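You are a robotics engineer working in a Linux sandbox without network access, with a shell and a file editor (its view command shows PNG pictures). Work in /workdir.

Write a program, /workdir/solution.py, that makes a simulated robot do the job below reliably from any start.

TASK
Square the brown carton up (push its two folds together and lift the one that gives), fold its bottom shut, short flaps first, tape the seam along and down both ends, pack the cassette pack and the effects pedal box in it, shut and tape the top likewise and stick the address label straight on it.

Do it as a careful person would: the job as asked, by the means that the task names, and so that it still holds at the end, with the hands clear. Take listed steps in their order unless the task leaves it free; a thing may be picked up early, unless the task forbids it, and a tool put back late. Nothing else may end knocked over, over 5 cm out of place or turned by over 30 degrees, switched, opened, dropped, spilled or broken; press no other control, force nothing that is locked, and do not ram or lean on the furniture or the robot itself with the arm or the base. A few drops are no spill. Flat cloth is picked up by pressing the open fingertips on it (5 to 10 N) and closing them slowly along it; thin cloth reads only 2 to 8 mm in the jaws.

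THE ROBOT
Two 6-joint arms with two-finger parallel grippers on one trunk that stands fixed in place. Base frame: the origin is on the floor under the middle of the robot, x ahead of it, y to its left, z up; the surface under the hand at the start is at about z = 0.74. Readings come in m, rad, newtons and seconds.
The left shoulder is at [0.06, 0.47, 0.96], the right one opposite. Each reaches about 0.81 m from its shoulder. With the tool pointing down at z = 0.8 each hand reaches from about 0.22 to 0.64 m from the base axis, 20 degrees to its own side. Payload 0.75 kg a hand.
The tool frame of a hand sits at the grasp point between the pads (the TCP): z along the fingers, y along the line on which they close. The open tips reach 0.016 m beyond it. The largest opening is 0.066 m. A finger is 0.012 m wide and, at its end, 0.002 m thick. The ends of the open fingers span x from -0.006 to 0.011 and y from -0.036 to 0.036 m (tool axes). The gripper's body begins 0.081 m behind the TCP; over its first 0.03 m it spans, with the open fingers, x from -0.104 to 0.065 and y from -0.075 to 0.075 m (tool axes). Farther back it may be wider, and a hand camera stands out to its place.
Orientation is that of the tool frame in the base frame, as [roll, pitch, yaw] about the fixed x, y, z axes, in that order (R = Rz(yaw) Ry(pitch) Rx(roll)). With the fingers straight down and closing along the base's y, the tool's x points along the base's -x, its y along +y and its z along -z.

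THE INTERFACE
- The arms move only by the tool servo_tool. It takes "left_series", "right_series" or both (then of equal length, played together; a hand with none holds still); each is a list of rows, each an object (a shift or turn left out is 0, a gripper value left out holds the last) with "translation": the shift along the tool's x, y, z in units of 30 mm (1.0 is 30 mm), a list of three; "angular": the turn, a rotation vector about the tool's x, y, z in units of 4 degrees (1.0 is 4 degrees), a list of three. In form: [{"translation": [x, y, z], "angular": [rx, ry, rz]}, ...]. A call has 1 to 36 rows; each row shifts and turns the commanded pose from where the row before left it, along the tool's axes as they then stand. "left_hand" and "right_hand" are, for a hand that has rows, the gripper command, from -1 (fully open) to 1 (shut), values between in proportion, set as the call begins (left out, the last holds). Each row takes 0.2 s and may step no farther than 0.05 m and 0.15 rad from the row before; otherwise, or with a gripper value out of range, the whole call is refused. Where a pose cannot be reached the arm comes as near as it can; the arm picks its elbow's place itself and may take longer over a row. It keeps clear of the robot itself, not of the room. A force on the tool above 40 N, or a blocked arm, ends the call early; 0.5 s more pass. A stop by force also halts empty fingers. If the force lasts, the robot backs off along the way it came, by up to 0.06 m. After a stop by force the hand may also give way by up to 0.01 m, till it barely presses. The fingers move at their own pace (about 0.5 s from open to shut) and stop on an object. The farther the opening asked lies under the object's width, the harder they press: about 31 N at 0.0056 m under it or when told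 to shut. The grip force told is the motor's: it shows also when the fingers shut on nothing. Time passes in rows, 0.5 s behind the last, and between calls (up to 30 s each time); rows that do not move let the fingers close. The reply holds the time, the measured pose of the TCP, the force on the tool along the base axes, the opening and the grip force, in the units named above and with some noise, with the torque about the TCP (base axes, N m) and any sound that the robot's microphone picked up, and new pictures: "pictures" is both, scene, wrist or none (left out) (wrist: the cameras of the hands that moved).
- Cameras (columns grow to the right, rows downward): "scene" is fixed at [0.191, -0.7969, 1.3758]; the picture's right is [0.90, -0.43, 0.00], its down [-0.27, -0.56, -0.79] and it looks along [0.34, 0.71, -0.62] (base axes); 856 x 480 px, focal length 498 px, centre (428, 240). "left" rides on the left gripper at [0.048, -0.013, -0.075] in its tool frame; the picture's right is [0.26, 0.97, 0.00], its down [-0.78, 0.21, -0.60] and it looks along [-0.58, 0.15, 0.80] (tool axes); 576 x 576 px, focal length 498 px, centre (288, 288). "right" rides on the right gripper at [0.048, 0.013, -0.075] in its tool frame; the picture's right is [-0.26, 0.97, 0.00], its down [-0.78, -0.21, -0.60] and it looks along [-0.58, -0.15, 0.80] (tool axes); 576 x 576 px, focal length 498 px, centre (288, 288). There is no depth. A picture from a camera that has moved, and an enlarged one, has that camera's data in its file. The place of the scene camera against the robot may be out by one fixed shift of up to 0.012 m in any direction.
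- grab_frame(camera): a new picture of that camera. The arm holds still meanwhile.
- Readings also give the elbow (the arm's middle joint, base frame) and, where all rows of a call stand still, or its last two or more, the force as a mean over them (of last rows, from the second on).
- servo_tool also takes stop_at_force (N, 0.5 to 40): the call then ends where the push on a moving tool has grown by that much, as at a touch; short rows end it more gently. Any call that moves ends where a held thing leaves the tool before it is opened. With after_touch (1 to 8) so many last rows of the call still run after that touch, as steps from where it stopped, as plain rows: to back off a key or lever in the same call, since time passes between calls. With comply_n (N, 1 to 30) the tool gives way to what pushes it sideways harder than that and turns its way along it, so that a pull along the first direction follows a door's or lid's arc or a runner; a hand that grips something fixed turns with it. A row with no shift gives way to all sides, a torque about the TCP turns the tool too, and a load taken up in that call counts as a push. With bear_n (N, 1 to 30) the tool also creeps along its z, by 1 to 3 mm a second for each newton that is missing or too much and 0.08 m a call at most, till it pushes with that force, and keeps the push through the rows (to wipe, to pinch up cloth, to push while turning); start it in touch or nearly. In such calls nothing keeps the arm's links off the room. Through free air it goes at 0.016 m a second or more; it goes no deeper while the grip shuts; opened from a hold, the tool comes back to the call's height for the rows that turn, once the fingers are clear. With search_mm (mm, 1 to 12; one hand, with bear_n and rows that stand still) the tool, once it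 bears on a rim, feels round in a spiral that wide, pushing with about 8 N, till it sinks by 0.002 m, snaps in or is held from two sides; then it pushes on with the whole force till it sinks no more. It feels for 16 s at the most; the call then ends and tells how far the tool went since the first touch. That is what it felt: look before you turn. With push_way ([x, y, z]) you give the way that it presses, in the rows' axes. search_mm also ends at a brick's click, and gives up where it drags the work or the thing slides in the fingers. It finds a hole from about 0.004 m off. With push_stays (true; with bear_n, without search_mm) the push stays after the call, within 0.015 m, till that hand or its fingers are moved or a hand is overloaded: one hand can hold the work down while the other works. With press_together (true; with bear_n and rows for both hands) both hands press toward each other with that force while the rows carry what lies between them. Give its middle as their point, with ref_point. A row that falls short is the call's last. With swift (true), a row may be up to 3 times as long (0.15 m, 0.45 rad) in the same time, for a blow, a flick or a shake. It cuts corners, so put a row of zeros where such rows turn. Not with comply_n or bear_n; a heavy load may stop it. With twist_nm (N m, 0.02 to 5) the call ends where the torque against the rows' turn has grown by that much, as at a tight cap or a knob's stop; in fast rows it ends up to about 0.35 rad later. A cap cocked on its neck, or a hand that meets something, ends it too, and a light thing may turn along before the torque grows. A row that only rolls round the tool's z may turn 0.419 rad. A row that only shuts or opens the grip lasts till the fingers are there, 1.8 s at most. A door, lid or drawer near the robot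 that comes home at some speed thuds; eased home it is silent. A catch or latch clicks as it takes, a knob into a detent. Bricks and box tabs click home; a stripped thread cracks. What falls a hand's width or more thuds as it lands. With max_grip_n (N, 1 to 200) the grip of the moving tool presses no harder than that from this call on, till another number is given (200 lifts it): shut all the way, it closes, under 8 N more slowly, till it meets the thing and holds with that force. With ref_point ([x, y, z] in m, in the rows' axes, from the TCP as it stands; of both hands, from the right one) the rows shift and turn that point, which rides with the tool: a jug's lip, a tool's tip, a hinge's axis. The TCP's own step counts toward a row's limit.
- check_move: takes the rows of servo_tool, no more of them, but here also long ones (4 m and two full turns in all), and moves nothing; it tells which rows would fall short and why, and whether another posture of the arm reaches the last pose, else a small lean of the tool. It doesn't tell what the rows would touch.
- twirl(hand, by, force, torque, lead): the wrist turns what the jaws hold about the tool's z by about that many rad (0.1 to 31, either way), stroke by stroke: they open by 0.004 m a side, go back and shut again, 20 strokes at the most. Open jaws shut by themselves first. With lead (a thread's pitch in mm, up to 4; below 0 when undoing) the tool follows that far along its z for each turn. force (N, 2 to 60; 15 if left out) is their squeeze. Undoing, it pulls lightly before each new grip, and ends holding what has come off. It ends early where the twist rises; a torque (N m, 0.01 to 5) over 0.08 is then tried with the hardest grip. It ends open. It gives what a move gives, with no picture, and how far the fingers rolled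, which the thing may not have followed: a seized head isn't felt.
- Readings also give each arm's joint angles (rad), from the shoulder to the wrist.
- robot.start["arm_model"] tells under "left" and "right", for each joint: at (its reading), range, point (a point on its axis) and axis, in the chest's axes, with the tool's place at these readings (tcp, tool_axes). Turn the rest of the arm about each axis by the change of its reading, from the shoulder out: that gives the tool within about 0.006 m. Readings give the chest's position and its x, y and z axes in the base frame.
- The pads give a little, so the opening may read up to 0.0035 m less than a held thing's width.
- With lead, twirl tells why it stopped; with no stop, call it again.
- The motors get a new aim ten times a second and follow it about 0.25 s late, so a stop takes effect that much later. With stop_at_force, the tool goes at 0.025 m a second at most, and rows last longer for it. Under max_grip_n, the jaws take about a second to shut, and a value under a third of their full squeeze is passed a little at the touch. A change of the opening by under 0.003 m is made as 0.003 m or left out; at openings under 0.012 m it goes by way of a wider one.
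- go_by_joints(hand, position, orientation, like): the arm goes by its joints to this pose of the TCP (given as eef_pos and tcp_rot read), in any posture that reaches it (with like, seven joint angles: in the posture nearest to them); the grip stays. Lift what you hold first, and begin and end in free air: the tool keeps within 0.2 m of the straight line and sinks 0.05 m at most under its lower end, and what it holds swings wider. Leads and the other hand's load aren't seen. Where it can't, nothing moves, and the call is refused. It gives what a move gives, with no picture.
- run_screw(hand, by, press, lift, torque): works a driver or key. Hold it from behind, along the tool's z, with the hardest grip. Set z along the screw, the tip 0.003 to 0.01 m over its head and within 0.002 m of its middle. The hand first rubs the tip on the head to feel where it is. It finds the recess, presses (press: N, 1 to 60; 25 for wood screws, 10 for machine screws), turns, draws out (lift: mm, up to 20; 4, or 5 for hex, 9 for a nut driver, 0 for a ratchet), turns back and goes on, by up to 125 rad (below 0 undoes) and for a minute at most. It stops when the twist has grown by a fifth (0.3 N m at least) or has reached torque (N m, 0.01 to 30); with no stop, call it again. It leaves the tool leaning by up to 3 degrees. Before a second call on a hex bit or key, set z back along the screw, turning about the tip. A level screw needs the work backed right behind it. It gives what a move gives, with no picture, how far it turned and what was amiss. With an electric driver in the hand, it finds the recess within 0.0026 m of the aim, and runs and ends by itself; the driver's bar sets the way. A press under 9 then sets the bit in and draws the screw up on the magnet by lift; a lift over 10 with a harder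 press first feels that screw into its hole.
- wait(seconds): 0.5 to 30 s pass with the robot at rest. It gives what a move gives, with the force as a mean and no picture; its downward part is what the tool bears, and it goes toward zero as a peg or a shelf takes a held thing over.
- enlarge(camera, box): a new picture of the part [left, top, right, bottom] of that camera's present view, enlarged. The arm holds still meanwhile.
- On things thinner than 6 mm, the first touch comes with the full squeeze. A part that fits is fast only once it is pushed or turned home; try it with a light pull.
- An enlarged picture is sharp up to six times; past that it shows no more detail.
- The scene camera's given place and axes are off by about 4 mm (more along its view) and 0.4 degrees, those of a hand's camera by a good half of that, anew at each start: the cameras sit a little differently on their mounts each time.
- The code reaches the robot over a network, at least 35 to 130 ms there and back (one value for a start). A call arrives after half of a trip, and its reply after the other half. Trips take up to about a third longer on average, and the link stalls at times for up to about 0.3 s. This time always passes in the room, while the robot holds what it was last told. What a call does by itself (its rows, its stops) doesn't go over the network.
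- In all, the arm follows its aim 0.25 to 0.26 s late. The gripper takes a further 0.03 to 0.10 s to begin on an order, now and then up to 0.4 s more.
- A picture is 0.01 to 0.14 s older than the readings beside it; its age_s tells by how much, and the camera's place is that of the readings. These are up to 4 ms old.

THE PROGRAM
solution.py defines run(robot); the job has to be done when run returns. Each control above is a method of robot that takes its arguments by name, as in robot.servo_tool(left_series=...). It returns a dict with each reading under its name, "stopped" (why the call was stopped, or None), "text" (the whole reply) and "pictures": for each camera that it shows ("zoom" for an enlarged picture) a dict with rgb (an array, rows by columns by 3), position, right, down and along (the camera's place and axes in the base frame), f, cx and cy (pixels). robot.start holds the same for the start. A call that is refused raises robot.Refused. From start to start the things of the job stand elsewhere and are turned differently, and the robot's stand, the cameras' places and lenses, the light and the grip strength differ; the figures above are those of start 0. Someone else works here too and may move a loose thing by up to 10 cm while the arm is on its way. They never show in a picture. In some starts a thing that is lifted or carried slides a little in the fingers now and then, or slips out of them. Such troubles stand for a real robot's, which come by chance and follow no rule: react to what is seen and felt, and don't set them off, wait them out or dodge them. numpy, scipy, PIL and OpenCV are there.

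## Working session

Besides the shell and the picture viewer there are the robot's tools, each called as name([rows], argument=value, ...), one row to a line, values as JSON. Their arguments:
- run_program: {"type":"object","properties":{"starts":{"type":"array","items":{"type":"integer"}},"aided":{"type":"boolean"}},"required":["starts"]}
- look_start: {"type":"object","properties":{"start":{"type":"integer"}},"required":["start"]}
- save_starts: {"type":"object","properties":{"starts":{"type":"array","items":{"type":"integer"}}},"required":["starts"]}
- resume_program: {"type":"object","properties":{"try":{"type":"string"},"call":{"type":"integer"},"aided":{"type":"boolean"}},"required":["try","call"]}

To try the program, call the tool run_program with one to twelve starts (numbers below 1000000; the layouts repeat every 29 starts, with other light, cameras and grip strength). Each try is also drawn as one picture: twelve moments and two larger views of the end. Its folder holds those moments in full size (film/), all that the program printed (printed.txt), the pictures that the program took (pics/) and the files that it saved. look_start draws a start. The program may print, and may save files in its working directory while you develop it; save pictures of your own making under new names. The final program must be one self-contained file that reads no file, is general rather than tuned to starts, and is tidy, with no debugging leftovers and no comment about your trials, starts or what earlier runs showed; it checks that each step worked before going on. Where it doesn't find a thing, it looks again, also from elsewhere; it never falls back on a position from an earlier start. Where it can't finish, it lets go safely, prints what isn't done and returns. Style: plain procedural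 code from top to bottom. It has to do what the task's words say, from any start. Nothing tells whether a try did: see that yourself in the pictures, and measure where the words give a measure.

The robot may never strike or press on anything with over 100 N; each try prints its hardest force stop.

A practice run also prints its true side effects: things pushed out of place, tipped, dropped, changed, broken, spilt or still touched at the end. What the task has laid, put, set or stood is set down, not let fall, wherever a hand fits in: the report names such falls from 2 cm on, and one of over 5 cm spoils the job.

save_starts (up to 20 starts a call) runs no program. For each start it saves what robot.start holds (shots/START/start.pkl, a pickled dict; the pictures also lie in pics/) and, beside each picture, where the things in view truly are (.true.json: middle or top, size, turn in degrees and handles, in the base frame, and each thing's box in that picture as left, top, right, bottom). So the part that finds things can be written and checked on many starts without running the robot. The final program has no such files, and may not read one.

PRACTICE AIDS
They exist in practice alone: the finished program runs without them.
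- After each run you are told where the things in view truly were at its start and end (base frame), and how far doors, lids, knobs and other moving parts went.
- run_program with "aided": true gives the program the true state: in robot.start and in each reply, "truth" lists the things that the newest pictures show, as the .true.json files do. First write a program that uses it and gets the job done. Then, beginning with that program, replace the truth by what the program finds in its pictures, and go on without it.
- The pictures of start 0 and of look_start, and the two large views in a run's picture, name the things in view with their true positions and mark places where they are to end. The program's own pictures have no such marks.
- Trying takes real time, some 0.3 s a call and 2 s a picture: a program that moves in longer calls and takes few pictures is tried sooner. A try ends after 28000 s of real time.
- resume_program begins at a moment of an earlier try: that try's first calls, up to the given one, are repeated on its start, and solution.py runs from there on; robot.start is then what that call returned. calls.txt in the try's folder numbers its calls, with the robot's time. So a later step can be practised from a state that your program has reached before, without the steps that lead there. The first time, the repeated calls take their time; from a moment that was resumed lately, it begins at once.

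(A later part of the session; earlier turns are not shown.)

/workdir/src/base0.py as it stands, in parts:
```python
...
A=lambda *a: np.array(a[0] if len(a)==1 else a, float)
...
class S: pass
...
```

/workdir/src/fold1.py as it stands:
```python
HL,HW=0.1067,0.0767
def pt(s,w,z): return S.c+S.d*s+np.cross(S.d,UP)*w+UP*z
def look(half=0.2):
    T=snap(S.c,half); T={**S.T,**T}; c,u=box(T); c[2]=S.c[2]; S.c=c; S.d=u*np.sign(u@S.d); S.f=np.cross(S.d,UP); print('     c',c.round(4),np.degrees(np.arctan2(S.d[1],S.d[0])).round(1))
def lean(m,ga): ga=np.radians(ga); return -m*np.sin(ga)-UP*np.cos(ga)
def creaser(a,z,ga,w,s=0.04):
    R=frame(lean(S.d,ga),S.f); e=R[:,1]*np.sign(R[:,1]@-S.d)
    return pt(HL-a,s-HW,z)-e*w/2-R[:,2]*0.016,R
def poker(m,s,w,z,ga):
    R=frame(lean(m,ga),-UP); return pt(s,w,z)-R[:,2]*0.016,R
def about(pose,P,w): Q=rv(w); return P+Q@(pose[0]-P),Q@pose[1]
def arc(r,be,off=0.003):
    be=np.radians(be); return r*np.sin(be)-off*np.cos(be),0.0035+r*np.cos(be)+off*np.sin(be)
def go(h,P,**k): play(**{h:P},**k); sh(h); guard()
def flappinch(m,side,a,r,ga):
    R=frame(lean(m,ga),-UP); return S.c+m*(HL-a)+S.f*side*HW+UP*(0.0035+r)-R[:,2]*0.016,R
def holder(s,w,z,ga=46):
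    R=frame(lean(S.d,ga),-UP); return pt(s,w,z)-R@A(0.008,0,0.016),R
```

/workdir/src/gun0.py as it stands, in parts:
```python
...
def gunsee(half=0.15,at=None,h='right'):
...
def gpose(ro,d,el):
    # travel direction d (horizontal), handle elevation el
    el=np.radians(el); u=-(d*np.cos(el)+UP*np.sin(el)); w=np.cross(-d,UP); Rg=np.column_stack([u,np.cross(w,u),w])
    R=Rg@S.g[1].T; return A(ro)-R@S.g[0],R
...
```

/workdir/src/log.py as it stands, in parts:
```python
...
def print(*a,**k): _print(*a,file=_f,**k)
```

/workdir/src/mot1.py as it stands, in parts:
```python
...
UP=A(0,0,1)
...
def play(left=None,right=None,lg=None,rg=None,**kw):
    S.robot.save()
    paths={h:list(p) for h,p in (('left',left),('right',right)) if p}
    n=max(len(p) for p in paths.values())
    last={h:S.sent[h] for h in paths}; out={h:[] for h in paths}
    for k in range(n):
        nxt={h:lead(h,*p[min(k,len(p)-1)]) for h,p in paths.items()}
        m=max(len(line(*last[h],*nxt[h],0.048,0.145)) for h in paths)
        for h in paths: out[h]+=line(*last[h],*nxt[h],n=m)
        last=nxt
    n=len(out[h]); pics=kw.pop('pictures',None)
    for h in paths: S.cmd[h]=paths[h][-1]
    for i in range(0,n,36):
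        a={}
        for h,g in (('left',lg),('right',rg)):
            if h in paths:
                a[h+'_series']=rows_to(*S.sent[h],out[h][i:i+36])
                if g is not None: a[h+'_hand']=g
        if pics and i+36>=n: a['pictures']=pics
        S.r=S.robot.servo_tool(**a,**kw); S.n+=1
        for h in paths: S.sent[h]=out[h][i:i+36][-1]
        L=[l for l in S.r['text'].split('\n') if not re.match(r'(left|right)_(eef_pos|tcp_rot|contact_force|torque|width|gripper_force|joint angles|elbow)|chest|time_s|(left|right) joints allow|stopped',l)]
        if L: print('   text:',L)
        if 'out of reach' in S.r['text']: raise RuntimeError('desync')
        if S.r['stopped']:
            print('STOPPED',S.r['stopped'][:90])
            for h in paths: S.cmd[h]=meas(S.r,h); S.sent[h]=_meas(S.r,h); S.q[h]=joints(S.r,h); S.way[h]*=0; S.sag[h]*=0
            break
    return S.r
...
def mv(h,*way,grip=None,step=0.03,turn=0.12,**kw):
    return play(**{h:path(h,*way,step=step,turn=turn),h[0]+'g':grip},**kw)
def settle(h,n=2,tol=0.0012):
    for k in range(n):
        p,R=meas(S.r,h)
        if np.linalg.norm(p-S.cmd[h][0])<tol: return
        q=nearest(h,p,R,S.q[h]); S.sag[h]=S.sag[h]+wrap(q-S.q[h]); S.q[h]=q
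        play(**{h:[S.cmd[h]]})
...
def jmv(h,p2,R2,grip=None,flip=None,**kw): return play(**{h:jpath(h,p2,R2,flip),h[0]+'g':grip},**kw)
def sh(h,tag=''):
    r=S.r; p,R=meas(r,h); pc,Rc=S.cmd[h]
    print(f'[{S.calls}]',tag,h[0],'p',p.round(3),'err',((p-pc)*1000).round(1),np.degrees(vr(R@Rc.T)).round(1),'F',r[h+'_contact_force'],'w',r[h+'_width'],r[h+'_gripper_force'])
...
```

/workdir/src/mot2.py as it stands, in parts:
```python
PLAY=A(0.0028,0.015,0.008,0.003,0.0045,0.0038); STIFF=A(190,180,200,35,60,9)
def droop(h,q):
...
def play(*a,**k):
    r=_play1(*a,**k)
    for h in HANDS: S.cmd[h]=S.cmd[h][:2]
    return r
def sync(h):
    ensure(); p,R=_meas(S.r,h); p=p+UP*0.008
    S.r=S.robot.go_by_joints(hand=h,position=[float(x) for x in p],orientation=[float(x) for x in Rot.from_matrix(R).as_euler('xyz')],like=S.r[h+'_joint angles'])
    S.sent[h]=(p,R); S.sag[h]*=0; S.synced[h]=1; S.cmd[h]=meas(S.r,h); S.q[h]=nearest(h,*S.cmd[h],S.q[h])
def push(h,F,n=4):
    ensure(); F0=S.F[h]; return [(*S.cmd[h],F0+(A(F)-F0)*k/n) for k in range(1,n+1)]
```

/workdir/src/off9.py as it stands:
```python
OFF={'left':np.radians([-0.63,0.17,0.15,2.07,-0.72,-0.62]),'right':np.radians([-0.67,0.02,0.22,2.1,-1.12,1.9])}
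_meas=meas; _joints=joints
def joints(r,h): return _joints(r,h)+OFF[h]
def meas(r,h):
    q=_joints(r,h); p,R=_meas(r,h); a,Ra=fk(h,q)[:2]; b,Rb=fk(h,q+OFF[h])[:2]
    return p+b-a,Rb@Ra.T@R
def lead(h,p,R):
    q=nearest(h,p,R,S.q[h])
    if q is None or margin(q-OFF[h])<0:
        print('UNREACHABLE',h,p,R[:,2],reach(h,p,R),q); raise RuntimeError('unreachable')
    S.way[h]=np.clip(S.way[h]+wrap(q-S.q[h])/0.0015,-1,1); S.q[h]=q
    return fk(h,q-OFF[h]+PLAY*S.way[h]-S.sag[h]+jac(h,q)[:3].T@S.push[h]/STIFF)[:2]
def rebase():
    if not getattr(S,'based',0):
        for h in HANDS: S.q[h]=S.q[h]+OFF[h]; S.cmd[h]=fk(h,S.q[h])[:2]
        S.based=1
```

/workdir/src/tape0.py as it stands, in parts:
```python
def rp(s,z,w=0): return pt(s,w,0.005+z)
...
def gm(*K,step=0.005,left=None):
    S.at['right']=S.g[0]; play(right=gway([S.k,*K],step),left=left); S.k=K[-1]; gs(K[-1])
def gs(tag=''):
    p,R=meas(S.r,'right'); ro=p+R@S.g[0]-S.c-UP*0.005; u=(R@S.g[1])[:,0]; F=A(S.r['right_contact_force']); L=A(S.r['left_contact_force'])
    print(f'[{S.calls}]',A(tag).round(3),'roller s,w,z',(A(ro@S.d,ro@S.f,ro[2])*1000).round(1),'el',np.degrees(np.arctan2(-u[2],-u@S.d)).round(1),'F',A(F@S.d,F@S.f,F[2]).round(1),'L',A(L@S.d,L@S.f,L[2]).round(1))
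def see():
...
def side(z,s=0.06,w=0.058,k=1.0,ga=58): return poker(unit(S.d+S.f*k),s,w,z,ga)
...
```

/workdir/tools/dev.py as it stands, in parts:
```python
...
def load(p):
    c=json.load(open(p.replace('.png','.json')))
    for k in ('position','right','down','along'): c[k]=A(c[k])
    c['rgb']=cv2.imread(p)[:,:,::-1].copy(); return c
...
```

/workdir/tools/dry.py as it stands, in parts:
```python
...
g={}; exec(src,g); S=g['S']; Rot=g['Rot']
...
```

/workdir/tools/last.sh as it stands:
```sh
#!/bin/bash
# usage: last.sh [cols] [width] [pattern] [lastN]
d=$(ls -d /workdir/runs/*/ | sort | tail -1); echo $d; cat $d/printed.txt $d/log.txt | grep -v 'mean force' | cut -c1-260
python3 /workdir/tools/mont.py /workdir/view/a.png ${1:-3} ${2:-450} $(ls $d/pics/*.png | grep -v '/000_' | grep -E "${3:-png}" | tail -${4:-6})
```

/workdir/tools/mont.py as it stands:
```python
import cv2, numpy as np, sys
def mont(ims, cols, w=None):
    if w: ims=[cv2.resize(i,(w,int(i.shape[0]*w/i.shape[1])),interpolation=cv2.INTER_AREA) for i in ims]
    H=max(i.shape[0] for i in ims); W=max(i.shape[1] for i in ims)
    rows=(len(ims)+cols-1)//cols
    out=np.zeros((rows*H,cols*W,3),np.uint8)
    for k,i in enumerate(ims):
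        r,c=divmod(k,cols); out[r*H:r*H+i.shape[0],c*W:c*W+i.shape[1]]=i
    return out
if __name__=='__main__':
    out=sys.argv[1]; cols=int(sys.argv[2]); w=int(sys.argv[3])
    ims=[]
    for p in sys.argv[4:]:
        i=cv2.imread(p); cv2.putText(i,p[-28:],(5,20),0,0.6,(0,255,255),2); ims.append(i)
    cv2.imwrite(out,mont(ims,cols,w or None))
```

View /workdir/view/a.png

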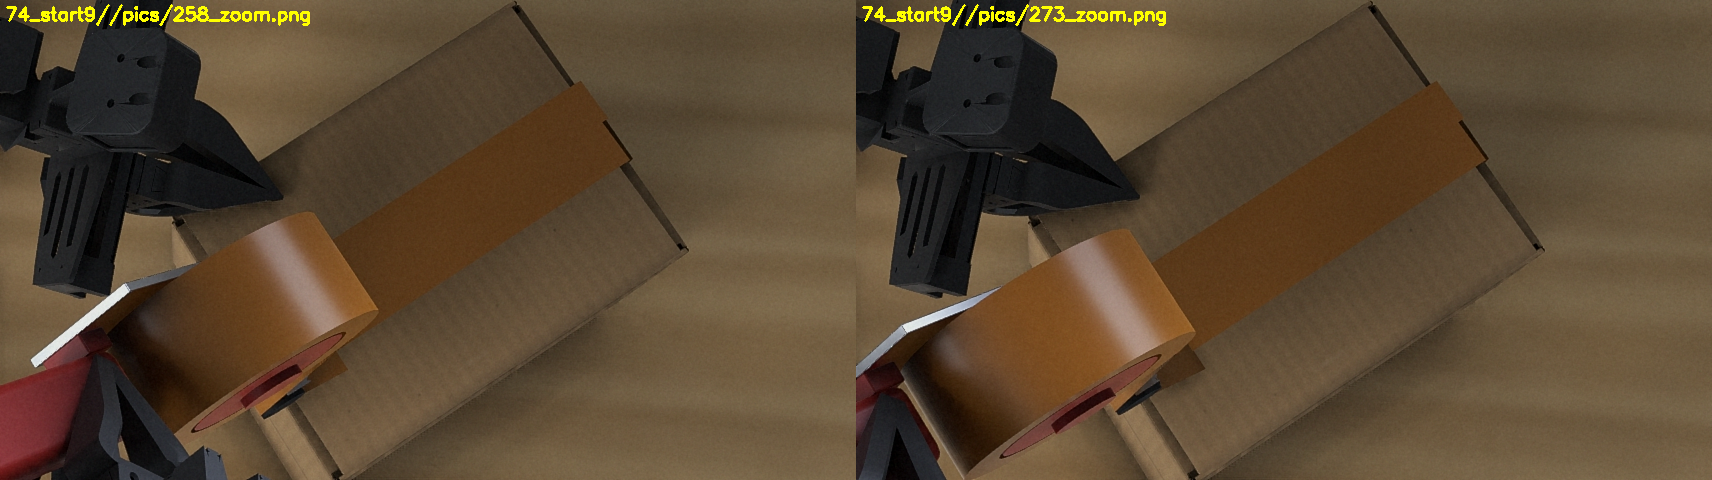

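```bash
cd /workdir; cat > tools/rd.py <<'EOF'
exec(open('/workdir/tools/dev.py').read())
fh=open(f'runs/{sys.argv[1]}/state.pkl','rb'); last=None
try:
    while True:
        n,d=pickle.load(fh); r=d['rd']
        if n!=last and int(sys.argv[2])<=n<=int(sys.argv[3]): print(n,*[(k,r[k]) for k in sys.argv[4:]])
        last=n
except EOFError: pass
EOF
python3 tools/rd.py 072_start9 198 207 right_width right_gripper_force right_torque left_eef_pos; python3 tools/rd.py 070_start9 212 221 right_width right_torque left_eef_pos left_contact_force; python3 - <<'EOF'
import json,glob
for f in sorted(glob.glob('/workdir/runs/072_start9/pics/*true*'))[:3]: print(f)
EOF
```

```text
198 ('right_width', 0.0218) ('right_gripper_force', 33.5) ('right_torque', [0.0, 0.2, 0.08]) ('left_eef_pos', [0.4205, -0.0869, 0.9363])
199 ('right_width', 0.0218) ('right_gripper_force', 32.7) ('right_torque', [-0.01, 0.17, 0.01]) ('left_eef_pos', [0.4205, -0.0869, 0.9363])
200 ('right_width', 0.0228) ('right_gripper_force', 33.1) ('right_torque', [-0.64, -0.66, 0.06]) ('left_eef_pos', [0.4206, -0.0872, 0.9363])
201 ('right_width', 0.0228) ('right_gripper_force', 33.6) ('right_torque', [-0.57, -0.65, 0.05]) ('left_eef_pos', [0.4204, -0.0876, 0.9364])
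202 ('right_width', 0.0228) ('right_gripper_force', 32.9) ('right_torque', [-0.49, -0.62, 0.04]) ('left_eef_pos', [0.4205, -0.0876, 0.9363])
203 ('right_width', 0.0228) ('right_gripper_force', 32.9) ('right_torque', [-0.49, -0.62, 0.04]) ('left_eef_pos', [0.4205, -0.0876, 0.9363])
204 ('right_width', 0.0219) ('right_gripper_force', 32.9) ('right_torque', [-0.02, 0.07, 0.03]) ('left_eef_pos', [0.4221, -0.0862, 0.937])
205 ('right_width', 0.0218) ('right_gripper_force', 33.0) ('right_torque', [-0.18, -0.31, 0.01]) ('left_eef_pos', [0.422, -0.0862, 0.937])
206 ('right_width', 0.0218) ('right_gripper_force', 32.5) ('right_torque', [-0.2, -0.24, 0.16]) ('left_eef_pos', [0.4218, -0.0862, 0.9369])
207 ('right_width', 0.0218) ('right_gripper_force', 32.5) ('right_torque', [-0.2, -0.24, 0.16]) ('left_eef_pos', [0.4218, -0.0862, 0.9369])
212 ('right_width', 0.0218) ('right_torque', [0.01, 0.21, 0.07]) ('left_eef_pos', [0.4205, -0.0869, 0.9363]) ('left_contact_force', [0.3, -0.1, 13.6])
213 ('right_width', 0.0218) ('right_torque', [-0.43, -0.34, 0.05]) ('left_eef_pos', [0.4205, -0.0869, 0.9363]) ('left_contact_force', [-0.1, 0.2, 12.1])
214 ('right_width', 0.0218) ('right_torque', [-0.44, -0.56, -0.09]) ('left_eef_pos', [0.4205, -0.0869, 0.9363]) ('left_contact_force', [-0.5, -0.1, 11.9])
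215 ('right_width', 0.0219) ('right_torque', [-0.57, -0.37, 0.0]) ('left_eef_pos', [0.4205, -0.0869, 0.9363]) ('left_contact_force', [-0.2, -0.4, 12.8])
216 ('right_width', 0.0218) ('right_torque', [-0.47, -0.52, -0.07]) ('left_eef_pos', [0.4205, -0.0869, 0.9363]) ('left_contact_force', [-0.1, -0.6, 12.0])
217 ('right_width', 0.0219) ('right_torque', [-0.53, -0.37, -0.01]) ('left_eef_pos', [0.4205, -0.0869, 0.9363]) ('left_contact_force', [-0.2, 0.6, 13.1])
218 ('right_width', 0.0219) ('right_torque', [-0.47, -0.63, -0.05]) ('left_eef_pos', [0.4206, -0.0869, 0.9364]) ('left_contact_force', [0.0, -0.2, 13.4])
219 ('right_width', 0.0219) ('right_torque', [-0.4, -0.47, 0.07]) ('left_eef_pos', [0.4206, -0.087, 0.9365]) ('left_contact_force', [0.0, -0.5, 12.4])
220 ('right_width', 0.0218) ('right_torque', [0.08, -0.07, -0.06]) ('left_eef_pos', [0.4206, -0.0869, 0.9363]) ('left_contact_force', [0.3, -0.2, 12.4])
221 ('right_width', 0.0218) ('right_torque', [0.06, -0.07, -0.06]) ('left_eef_pos', [0.4206, -0.0869, 0.9363]) ('left_contact_force', [0.1, 0.0, 12.4])
```

```bash
cd /workdir; python3 - <<'EOF'
s=open('src/tape0.py').read()
s=s.replace("'L',A(L@S.d,L@S.f,L[2]).round(1))","'L',A(L@S.d,L@S.f,L[2]).round(1),'T',(A(S.r['right_torque'])@S.f).round(2),S.r['right_width'])")
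open('src/tape0.py','w').write(s)
EOF
cat > exp/t13.py <<'EOF'
def run(robot):
    E=0.1085; r=0.0115; sync('right'); S.load['right']=(2.5,S.g[0]*0.45); S.k=(-0.17,0.025,80,0,0)
    mv('right',gpose(rp(-0.17,0.025),S.d,80))
    gm((-0.15,-0.02,110,0,0),(-0.135,-0.055,125,0,0),step=0.01); settle('right'); gunsee(0.2); gs(S.k)
    gm((-E-r,-0.055,125,0,0),left=push('left',-UP*12))
    gm((-E-r,-0.055,125,5.5,0))
    gm((-E-r,-0.03,125,5.5,1))
    gm((-E-r,-0.01,125,5.5,1)); look()
    gm((-E-r,-0.01,125,0,0),(-E-r-0.003,0.01,115,0,0),(-E-0.005,0.022,95,0,0),(-0.098,0.02,80,0,0)); 
    gm((-0.098,r,80,0,0),(-0.098,r,80,0,-7))
    gm((-0.05,r,74,1,-7)); gm((0.01,r,70,1,-7)); look()
    play(left=push('left',0*UP)); mv('left',holder(0.06,0,0.01),holder(0.075,0,0.025),holder(0.12,0.0,0.035),step=0.006); sync('left')
    jmv('left',*side(0.04,0.08,0.08),grip=1); mv('left',side(0.015,0.05,0.042)); settle('left')
    mv('left',side(0.006,0.05,0.042),step=0.005); play(left=push('left',-UP*22)); sh('left')
    gm((0.06,r,56,1,-7)); gm((0.098,r,45,1,-7))
    gm((0.098,r,45,0,0),(0.105,0.018,42,0,0),(E+0.012,0.012,38,0,0),(E+r+0.004,-0.012,32,0,0)); look()
    gm((E+r,-0.012,32,0,0),(E+r,-0.012,32,-5,0))
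    gm((E+r,-0.035,28,-5,-1)); gm((E+r,-0.055,25,-5,-1)); look()
    for el in (35,45,55,65): gm((E+r,-0.055,el,-4,0))
    gm((E+r,-0.055,65,0,0),(E+r+0.015,-0.06,65,0,0)); gm((E+r+0.015,-0.085,65,0,0)); look()
EOF
./mk.sh -r 065_start9 192 src/off9.py src/mot2.py src/fold0.py src/fold1.py src/gun0.py src/tape0.py exp/t13.py | cut -c1-300
```

```text
  near gm((-E-r,-0.055,125,0,0),left=push('left',-UP*12)) | Lf+/A:2 Lf-/A:2
  near gm((-0.05,r,74,1,-7)); gm((0.01,r,70,1,-7)); look( | Ldummy/Rroll3:13
  near play(left=push('left',0*UP)); mv('left',holder(0.0 | Lf+/A:2 Lf-/A:2 Ldummy/Rroll3:13
  near play(left=push('left',0*UP)); mv('left',holder(0.0 | Ldummy/Rplate:12 Ldummy/Rroll3:13
  near jmv('left',*side(0.04,0.08,0.08),grip=1); mv('left | Lf+tip/wA:-1 Lf-tip/wA:-0
  near gm((0.06,r,56,1,-7)); gm((0.098,r,45,1,-7)) | Lbody/Rplate:12 Lbody/Rroll3:13
  near gm((0.098,r,45,0,0),(0.105,0.018,42,0,0),(E+0.012, | Lbody/Rplate:7 Lbody/Rroll:12 Lbody/Rroll2:12 Lbody/Rroll3:13
  near gm((E+r,-0.012,32,0,0),(E+r,-0.012,32,-5,0)) | Lbody/Rplate:7 Lbody/Rroll:12 Lbody/Rroll2:12
  near gm((E+r,-0.035,28,-5,-1)); gm((E+r,-0.055,25,-5,-1 | Lbody/Rplate:7 Lbody/Rroll:12 Lbody/Rroll2:12 Lbody/Rroll3:14
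  near gm((E+r,-0.035,28,-5,-1)); gm((E+r,-0.055,25,-5,-1 | Lbody/Rroll:12 Lbody/Rroll3:12 Lbody/Rroll2:12 Lbody/Rplate:12
  near for el in (35,45,55,65): gm((E+r,-0.055,el,-4,0)) | Rplate/wA:2 Rplate/A:4 Lbody/Rroll:12 Lbody/Rroll3:12 Lbody/Rroll2:13
  near for el in (35,45,55,65): gm((E+r,-0.055,el,-4,0)) | Rplate/wA:-1 Rplate/A:-1 Lbody/Rplate:7 Lbody/Rroll:12 Lbody/Rroll2:12
  near for el in (35,45,55,65): gm((E+r,-0.055,el,-4,0)) | Rplate/wA:-2 Rplate/A:-1 Lbody/Rplate:7 Lbody/Rroll3:12 Lbody/Rroll:12
  near for el in (35,45,55,65): gm((E+r,-0.055,el,-4,0)) | Rplate/A:-2 Rplate/wA:-2 Lbody/Rplate:7 Lbody/Rroll:12 Lbody/Rroll2:12
  near gm((E+r,-0.055,65,0,0),(E+r+0.015,-0.06,65,0,0));  | Rplate/A:-2 Rplate/wA:-2 Lbody/Rplate:7 Lbody/Rroll:12 Lbody/Rroll2:12
  near gm((E+r,-0.055,65,0,0),(E+r+0.015,-0.06,65,0,0));  | Rplate/A:-2 Rroll2/A:-2 Rplate/wA:-1 Rroll2/wA:-0 Rroll/wA:1
dry ok
```

resume_program(try="065_start9", call=192, aided=true)

```text
start 9: the program ran to its end; ended at 495 s after 40 calls; force stops 1, the hardest at 42 N; side effects: post carton front bottom is still touched; post gun is still touched; picture: runs/075_start9/film.png
truly, at the start (base frame, m): brown carton middle [0.49, -0.055, 0.742], turned -90.0 degrees; cassette pack middle [0.548, 0.108, 0.775], turned 164.0 degrees; brown carton inside top [0.445, -0.055, 0.818], turned -90.0 degrees; effects pedal box middle [0.387, 0.18, 0.764], turned -94.0 degrees; address label middle [0.62, 0.24, 0.815], turned -90.0 degrees; brown carton back bottom flap middle [0.401, -0.205, 0.751], turned to 0.0 degrees (shut 90.0, open 0.0); brown carton front bottom flap middle [0.401, -0.055, 0.742], turned to 0.0 degrees (shut 90.0, open 0.0); brown carton back wall middle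 [0.49, -0.205, 0.751], turned to 178.0 degrees (shut 90.0, open 0.0); brown carton left bottom flap middle [0.405, -0.025, 0.748], turned to 0.0 degrees (shut 90.0, open 0.0); brown carton left wall middle [0.49, -0.025, 0.748], turned to 2.0 degrees (shut 90.0, open 0.0); brown carton back top flap middle [0.579, -0.205, 0.751], turned to 0.0 degrees (shut 90.0, open 0.0); brown carton front top flap middle [0.579, -0.055, 0.742], turned to 0.0 degrees (shut 90.0, open 0.0); brown carton left top flap middle [0.575, -0.025, 0.748], turned to 0.0 degrees (shut 90.0, open 0.0); label feeder middle [0.646, 0.24, 0.777], turned -90.0 degrees; red tape gun middle [0.529, -0.486, 0.769], turned 10.0 degrees
truly, at the end (base frame, m): brown carton middle [0.519, -0.093, 0.866], turned 129.0 degrees; cassette pack middle [0.551, 0.159, 0.775], turned 172.0 degrees; brown carton inside top [0.459, -0.141, 0.911], turned 129.0 degrees; effects pedal box middle [0.387, 0.18, 0.764], turned -94.0 degrees; address label middle [0.62, 0.24, 0.815], turned -90.0 degrees; brown carton right bottom flap middle [0.414, -0.086, 0.913], turned to 90.0 degrees (shut 90.0, open 0.0); brown carton front bottom flap middle [0.489, -0.117, 0.917], turned to 90.3 degrees (shut 90.0, open 0.0); red tape gun middle [0.382, -0.031, 1.056], turned -48.0 degrees; brown carton right wall middle [0.391, -0.056, 0.866], turned to 88.4 degrees (shut 90.0, open 0.0); brown carton back bottom flap middle [0.426, -0.162, 0.917], turned to 90.3 degrees (shut 90.0, open 0.0); brown carton left bottom flap middle [0.501, -0.192, 0.913], turned to 90.0 degrees (shut 90.0, open 0.0); brown carton back wall middle [0.396, -0.185, 0.866], turned to 91.6 degrees (shut 90.0, open 0.0); brown carton right top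 flap middle [0.391, -0.055, 0.782], turned to -0.0 degrees (shut 90.0, open 0.0); brown carton left wall middle [0.524, -0.223, 0.866], turned to 88.4 degrees (shut 90.0, open 0.0); label feeder middle [0.646, 0.24, 0.777], turned -90.0 degrees; carton leaflet middle [0.884, -0.13, 0.873], turned -90.0 degrees
truly, parts that move: brown carton back bottom flap turns from 90 (shut) to 0 (open) degrees: 0 at the start, 0 to 90.3 on the way, 90.3 at the end; brown carton front bottom flap turns from 90 (shut) to 0 (open) degrees: 0 at the start, 0 to 90.4 on the way, 90.3 at the end; brown carton back wall turns from 90 (shut) to 0 (open) degrees: 178 at the start, 91.6 to 178 on the way, 91.6 at the end; brown carton left bottom flap turns from 90 (shut) to 0 (open) degrees: 0 at the start, 0 to 90.1 on the way, 90 at the end; brown carton left wall turns from 90 (shut) to 0 (open) degrees: 2 at the start, 2 to 88.4 on the way, 88.4 at the end; brown carton back top flap turns from 90 (shut) to 0 (open) degrees: 0 at the start, 0 to 2.5 on the way, 2.4 at the end; brown carton front top flap turns from 90 (shut) to 0 (open) degrees: 0 at the start, 0 to 0 on the way, 0 at the end; brown carton left top flap turns from 90 (shut) to 0 (open) degrees: 0 at the start, 0 to 0 on the way, 0 at the end
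```

```bash
cd /workdir; tools/last.sh 3 600 . 6
```

```text
/workdir/runs/075_start9/
[195] [ -0.135  -0.055 125.      0.      0.   ] roller s,w,z [-135.3    0.5  -52.2] el 125.1 F [ 4.  -4.3 -4.5] L [ 0.  -0.4 11.8] T -0.24 0.0218
   roller [ 0.542 -0.239  0.857] u [-0.37  0.45 -0.81] w [-0.79 -0.61  0.02] in tool [142.  35. 120.] rot psi 41.8 yaw 0.1 roll 0.8
[198] [ -0.135  -0.055 125.      0.      0.   ] roller s,w,z [-131.8    1.2  -60.9] el 125.8 F [-5.6  7.1 -4.1] L [-0.6 -0.4 12.2] T -0.07 0.0218
[199] [ -0.12   -0.055 125.      0.      0.   ] roller s,w,z [-120.7   -1.9  -65. ] el 125.4 F [-7.8  6.7 -5.7] L [-2.6 -0.1 31.9] T -0.22 0.0218
[200] [ -0.12   -0.055 125.      5.5     0.   ] roller s,w,z [-113.7   -2.4  -59.6] el 126.9 F [-11.9   6.1  -5.1] L [-3.2 -1.2 32.1] T -1.12 0.0219
   text: ['heard: rip']
[201] [ -0.12  -0.03 125.     5.5    1.  ] roller s,w,z [-111.     0.1  -31.2] el 128.0 F [-6.8  0.7 -7.8] L [-3.5 -1.1 30.4] T -1.03 0.0224
   text: ['heard: rip']
[202] [ -0.12  -0.01 125.     5.5    1.  ] roller s,w,z [-110.7    1.4  -10.8] el 128.3 F [-5.2  0.3 -8.2] L [-2.4 -0.7 30.6] T -0.92 0.0224
   T[203]: brown carton [0.519, -0.09, 0.866] yaw 129.0 tilt 90 | bb=90 bt=0 bw=92 fb=90 lb=90 lw=88 rb=90 rw=88 
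     c [ 0.458 -0.137  0.913] 129.0
[204] [-0.098  0.02  80.     0.     0.   ] roller s,w,z [-96.6   1.7  13. ] el 80.1 F [-1.4  7.8 -1.9] L [-2.7 -0.4 30.8] T 0.16 0.0218
   text: ['heard: rip']
[205] [-0.098  0.012 80.     0.    -7.   ] roller s,w,z [-99.    1.7  12.5] el 79.3 F [-1.9  5.7 16.2] L [-1.6 -1.4 30.2] T 0.06 0.0218
   text: ['heard: rip']
[206] [-0.05   0.012 74.     1.    -7.   ] roller s,w,z [-50.3  -1.8  11.8] el 73.8 F [-1.9  4.1  9.3] L [-2.3 -0.7 30.4] T -0.32 0.0218
   text: ['heard: rip, rip']
[207] [ 0.01   0.012 70.     1.    -7.   ] roller s,w,z [ 8.5 -0.4 11.4] el 69.7 F [-3.3 -4.   5.7] L [-1.5 -1.2 29. ] T -0.51 0.0218
   T[208]: brown carton [0.517, -0.092, 0.866] yaw 129.0 tilt 90 | bb=90 bw=92 fb=90 lb=90 lw=88 rb=90 rw=88 
     c [ 0.456 -0.139  0.913] 129.0
   text: ['stops so far: 1, the hardest at 42 N']
STOPPED stopped in row 4 (left hand): the force on the tool passed its limit at 42 N (the readings
[217]  l p [ 0.459 -0.059  0.935] err [0. 0. 0.] [0. 0. 0.] F [-2.6, 1.4, 1.9] w 0.01 0.0
   text: ['heard: rip', 'stops so far: 1, the hardest at 42 N']
[218] [ 0.06   0.012 56.     1.    -7.   ] roller s,w,z [60.2 -3.5 10.4] el 56.5 F [-2.4 -6.2 -2.1] L [ 2.9 -0.6 -0.4] T -0.03 0.0218
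   text: ['heard: rip', 'stops so far: 1, the hardest at 42 N']
[219] [ 0.098  0.012 45.     1.    -7.   ] roller s,w,z [97.2 -3.5  9.3] el 45.4 F [-5.5 -5.6 -0.7] L [ 2.5 -1.   0.1] T -0.38 0.0218
   text: ['stops so far: 1, the hardest at 42 N']
[220] [ 0.124 -0.012 32.     0.     0.   ] roller s,w,z [112.1   3.5   8.4] el 29.2 F [-4.1 -3.6 -3.3] L [ 2.5 -0.3 -0.2] T 0.19 0.0218
   T[221]: brown carton [0.52, -0.092, 0.866] yaw 129.0 tilt 90 | bb=90 bw=92 fb=90 lb=90 lw=88 rb=90 rt=-0 rw=88 
     c [ 0.4585 -0.1385  0.913 ] 129.0
   text: ['stops so far: 1, the hardest at 42 N']
[222] [ 0.12  -0.012 32.    -5.     0.   ] roller s,w,z [90.   2.1 13.1] el 26.1 F [ 4.2  6.  -3.3] L [2.  1.1 0. ] T 0.4 0.0218
   text: ['heard: rip', 'stops so far: 1, the hardest at 42 N']
[223] [ 0.12  -0.035 28.    -5.    -1.   ] roller s,w,z [87.3  3.3  4.5] el 20.3 F [-5.  -5.1  2.7] L [ 1.  -0.5  0.2] T -0.66 0.0218
   text: ['stops so far: 1, the hardest at 42 N']
[224] [ 0.12  -0.055 25.    -5.    -1.   ] roller s,w,z [87.7  5.3 -8.8] el 16.8 F [-3.6 -4.8  4.6] L [1.7 1.  0.9] T -1.04 0.023
   T[225]: brown carton [0.52, -0.092, 0.866] yaw 129.0 tilt 90 | bb=90 bw=92 fb=90 lb=90 lw=88 rb=90 rt=-0 rw=88 
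     c [ 0.4585 -0.1385  0.913 ] 129.0
   text: ['stops so far: 1, the hardest at 42 N']
[226] [ 0.12  -0.055 35.    -4.     0.   ] roller s,w,z [83.5  7.8 -9.6] el 25.5 F [6.7 5.7 3.2] L [0.7 0.2 0.1] T -1.15 0.0233
   text: ['heard: rip', 'stops so far: 1, the hardest at 42 N']
[227] [ 0.12  -0.055 45.    -4.     0.   ] roller s,w,z [78.  10.1 -6.7] el 35.0 F [4.8 4.8 6.2] L [ 0.7 -1.1  0.7] T -1.2 0.0233
   text: ['stops so far: 1, the hardest at 42 N']
[228] [ 0.12  -0.055 55.    -4.     0.   ] roller s,w,z [77.8 13.9 -3.6] el 45.0 F [5.3 3.4 8.6] L [-1.1  1.2  0. ] T -1.14 0.0233
   text: ['stops so far: 1, the hardest at 42 N']
[229] [ 0.12  -0.055 65.    -4.     0.   ] roller s,w,z [78.7 17.7 -0.1] el 55.7 F [ 5.8  3.4 12.4] L [-3.7  1.4 -1.6] T -0.94 0.0235
   text: ['stops so far: 1, the hardest at 42 N']
[230] [ 0.135 -0.06  65.     0.     0.   ] roller s,w,z [97.8 19.7 -8.3] el 57.0 F [-3.6 -1.9 12.3] L [-1.1  0.8  1.8] T -1.66 0.0255
   text: ['heard: rip', 'stops so far: 1, the hardest at 42 N']
[231] [ 0.135 -0.085 65.     0.     0.   ] roller s,w,z [101.9  24.2 -22.2] el 56.1 F [ 3.4  0.8 20.8] L [-1.2 -0.3  0.5] T -2.21 0.0296
   T[232]: brown carton [0.519, -0.093, 0.866] yaw 129.0 tilt 90 | bb=90 bw=92 fb=90 lb=90 lw=88 rb=90 rt=-0 rw=88 
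     c [ 0.4575 -0.139   0.913 ] 129.0
```

View /workdir/view/a.png

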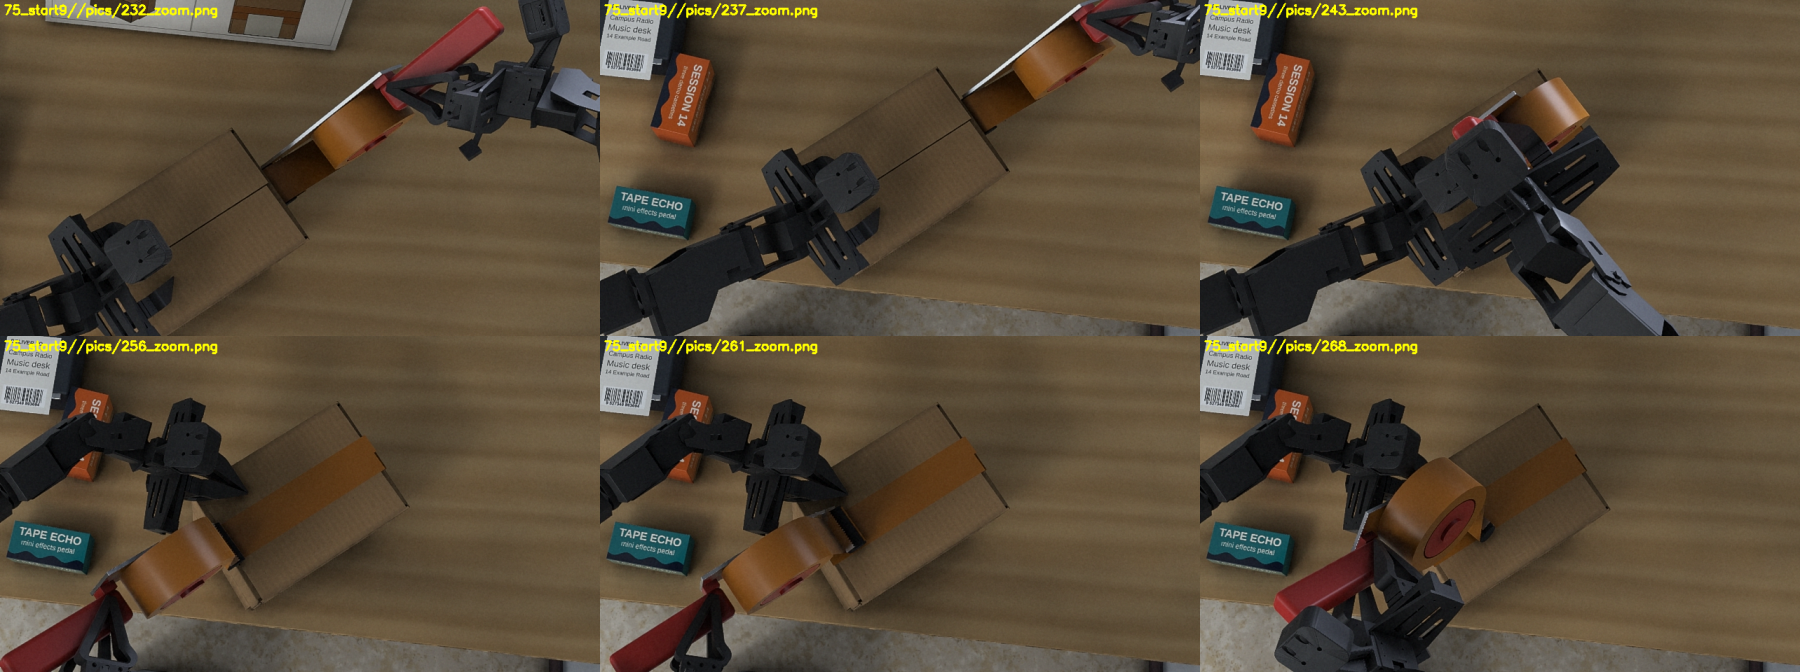

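```bash
cd /workdir; sed -i 's/STIFF=A(190,180,200,35,60,9)/STIFF=A(260,290,300,48,90,12)/' src/mot2.py; sed -i "s/|stopped',l)\]/|stopped|stops so far',l)]/" src/mot1.py; cat > exp/t14.py <<'EOF'
def run(robot):
    E=0.1085; r=0.0115
    play(left=push('left',-UP*22)); sh('left')
    gm((0.06,r,56,1,-9)); gm((0.098,r,45,1,-9))
    gm((0.098,r,45,0,0),(0.105,0.024,42,0,0),(E+0.024,0.02,38,0,0)); gm((E+r+0.012,-0.012,32,0,0)); look()
    gm((E+r,-0.012,32,0,0),(E+r,-0.012,32,-5.5,0))
    gm((E+r,-0.035,28,-5.5,-1)); gm((E+r,-0.055,25,-5.5,-1)); look()
    for el in (35,45,55): gm((E+r,-0.055,el,-4,0))
    gm((E+r,-0.055,55,0,0),(E+r+0.015,-0.06,55,0,0)); gm((E+r+0.015,-0.085,55,0,0)); look()
EOF
./mk.sh -r 075_start9 216 src/off9.py src/mot2.py src/fold0.py src/fold1.py src/gun0.py src/tape0.py exp/t14.py | grep -v near
```

```text
dry ok
```

resume_program(try="075_start9", call=216, aided=true)

```text
start 9: the program ran to its end; ended at 496 s after 16 calls; force stops 0; side effects: post carton front bottom is still touched; post gun is still touched; post gun does not stay where it was left; picture: runs/076_start9/film.png
truly, at the start (base frame, m): brown carton middle [0.49, -0.055, 0.742], turned -90.0 degrees; cassette pack middle [0.548, 0.108, 0.775], turned 164.0 degrees; brown carton inside top [0.445, -0.055, 0.818], turned -90.0 degrees; effects pedal box middle [0.387, 0.18, 0.764], turned -94.0 degrees; address label middle [0.62, 0.24, 0.815], turned -90.0 degrees; brown carton back bottom flap middle [0.401, -0.205, 0.751], turned to 0.0 degrees (shut 90.0, open 0.0); brown carton front bottom flap middle [0.401, -0.055, 0.742], turned to 0.0 degrees (shut 90.0, open 0.0); brown carton back wall middle [0.49, -0.205, 0.751],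 turned to 178.0 degrees (shut 90.0, open 0.0); brown carton left bottom flap middle [0.405, -0.025, 0.748], turned to 0.0 degrees (shut 90.0, open 0.0); brown carton left wall middle [0.49, -0.025, 0.748], turned to 2.0 degrees (shut 90.0, open 0.0); brown carton back top flap middle [0.579, -0.205, 0.751], turned to 0.0 degrees (shut 90.0, open 0.0); brown carton front top flap middle [0.579, -0.055, 0.742], turned to 0.0 degrees (shut 90.0, open 0.0); brown carton left top flap middle [0.575, -0.025, 0.748], turned to 0.0 degrees (shut 90.0, open 0.0); label feeder middle [0.646, 0.24, 0.777], turned -90.0 degrees; red tape gun middle [0.529, -0.486, 0.769], turned 10.0 degrees
truly, at the end (base frame, m): brown carton middle [0.52, -0.092, 0.866], turned 129.0 degrees; cassette pack middle [0.551, 0.159, 0.775], turned 172.0 degrees; brown carton inside top [0.46, -0.14, 0.911], turned 129.0 degrees; effects pedal box middle [0.387, 0.18, 0.764], turned -94.0 degrees; address label middle [0.62, 0.24, 0.815], turned -90.0 degrees; brown carton right bottom flap middle [0.415, -0.085, 0.913], turned to 90.2 degrees (shut 90.0, open 0.0); brown carton front bottom flap middle [0.49, -0.116, 0.917], turned to 90.3 degrees (shut 90.0, open 0.0); red tape gun middle [0.345, 0.001, 0.976], turned -48.0 degrees; brown carton right wall middle [0.392, -0.055, 0.866], turned to 88.4 degrees (shut 90.0, open 0.0); brown carton back bottom flap middle [0.427, -0.161, 0.917], turned to 90.3 degrees (shut 90.0, open 0.0); brown carton left bottom flap middle [0.502, -0.192, 0.913], turned to 90.0 degrees (shut 90.0, open 0.0); brown carton back wall middle [0.397, -0.185, 0.866], turned to 91.6 degrees (shut 90.0, open 0.0); brown carton right top flap middle [0.392, -0.055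, 0.781], turned to -0.0 degrees (shut 90.0, open 0.0); brown carton left wall middle [0.525, -0.222, 0.866], turned to 88.4 degrees (shut 90.0, open 0.0); label feeder middle [0.646, 0.24, 0.777], turned -90.0 degrees; carton leaflet middle [0.884, -0.13, 0.873], turned -90.0 degrees
truly, parts that move: brown carton back bottom flap turns from 90 (shut) to 0 (open) degrees: 0 at the start, 0 to 90.3 on the way, 90.3 at the end; brown carton front bottom flap turns from 90 (shut) to 0 (open) degrees: 0 at the start, 0 to 90.4 on the way, 90.3 at the end; brown carton back wall turns from 90 (shut) to 0 (open) degrees: 178 at the start, 91.6 to 178 on the way, 91.6 at the end; brown carton left bottom flap turns from 90 (shut) to 0 (open) degrees: 0 at the start, 0 to 90.1 on the way, 90 at the end; brown carton left wall turns from 90 (shut) to 0 (open) degrees: 2 at the start, 2 to 88.4 on the way, 88.4 at the end; brown carton back top flap turns from 90 (shut) to 0 (open) degrees: 0 at the start, 0 to 0 on the way, 0 at the end; brown carton front top flap turns from 90 (shut) to 0 (open) degrees: 0 at the start, 0 to 0 on the way, 0 at the end; brown carton left top flap turns from 90 (shut) to 0 (open) degrees: 0 at the start, 0 to 0 on the way, 0 at the end
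```

```bash
cd /workdir; tools/last.sh 3 600 . 3
```

```text
/workdir/runs/076_start9/
[217]  l p [ 0.46  -0.058  0.934] err [1.  1.8 6.5] [ 0.1 -0.7 -0.2] F [4.2, -3.7, 28.4] w 0.0 26.2
   text: ['heard: rip, rip']
[218] [ 0.06   0.012 56.     1.    -9.   ] roller s,w,z [60.7 -3.9  8. ] el 56.3 F [-3.3 -4.2  5. ] L [-5.2  1.2 28.7] T -0.73 0.0219
   text: ['heard: rip']
[219] [ 0.098  0.012 45.     1.    -9.   ] roller s,w,z [100.5  -3.7   3.9] el 45.8 F [-5.8 -4.9  2.8] L [-4.7  0.2 28.7] T -0.82 0.0221
[220] [ 0.132  0.02  38.     0.     0.   ] roller s,w,z [131.   -0.4  17.4] el 37.4 F [-6.8 -6.8 -5.8] L [-3.3 -0.4 29.4] T 0.41 0.0218
[221] [ 0.132 -0.012 32.     0.     0.   ] roller s,w,z [129.3  -2.1 -16.6] el 31.1 F [-5.4 -3.6 -3.5] L [-3.1  0.5 28.8] T 0.42 0.0218
   T[222]: brown carton [0.52, -0.092, 0.866] yaw 129.0 tilt 90 | bb=90 bw=92 fb=90 lb=90 lw=88 rb=90 rt=-0 rw=88 
     c [ 0.4585 -0.1385  0.913 ] 129.0
   text: ['heard: rip']
[223] [ 0.12  -0.012 32.    -5.5    0.   ] roller s,w,z [118.4  -1.8 -18.9] el 29.6 F [12.3  6.7 -4.6] L [-2.9  1.  28.3] T 1.1 0.0219
   text: ['heard: rip']
[224] [ 0.12  -0.035 28.    -5.5   -1.   ] roller s,w,z [116.9  -4.  -35.9] el 26.7 F [ 0.5 -4.5 -2.8] L [-2.3  0.1 28.5] T 0.93 0.0223
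[225] [ 0.12  -0.055 25.    -5.5   -1.   ] roller s,w,z [117.3  -3.6 -56.2] el 23.9 F [-3.  -6.2 -3.3] L [-1.8  1.5 28.4] T 0.85 0.0223
   T[226]: brown carton [0.52, -0.092, 0.866] yaw 129.0 tilt 90 | bb=90 bw=92 fb=90 lb=90 lw=88 rb=90 rt=-0 rw=88 
     c [ 0.4585 -0.1385  0.913 ] 129.0
[227] [ 0.12  -0.055 35.    -4.     0.   ] roller s,w,z [115.8  -4.2 -63.5] el 32.8 F [11.6  6.7 -5.3] L [-1.3  0.2 27.9] T 0.73 0.0223
[228] [ 0.12  -0.055 45.    -4.     0.   ] roller s,w,z [114.4  -2.5 -62.1] el 42.5 F [10.   6.2 -5. ] L [-2.4  0.4 28.1] T 0.67 0.0223
   text: ['heard: snap']
[229] [ 0.12  -0.055 55.    -4.     0.   ] roller s,w,z [119.1  -0.6 -55.8] el 52.6 F [11.9  6.7 -0.9] L [-1.3  0.1 27.7] T 0.56 0.0224
[230] [ 0.135 -0.06  55.     0.     0.   ] roller s,w,z [134.8  -3.1 -64.2] el 54.7 F [-4.8 -5.2 -5. ] L [-1.6  0.5 27. ] T 0.32 0.0219
[231] [ 0.135 -0.085 55.     0.     0.   ] roller s,w,z [141.2  -1.1 -85.2] el 54.8 F [3.6 0.1 0.4] L [-1.1 -0.6 27.6] T 0.23 0.0219
   T[232]: brown carton [0.52, -0.092, 0.866] yaw 129.0 tilt 90 | bb=90 bw=92 fb=90 lb=90 lw=88 rb=90 rt=-0 rw=88 
     c [ 0.4585 -0.1385  0.913 ] 129.0
```

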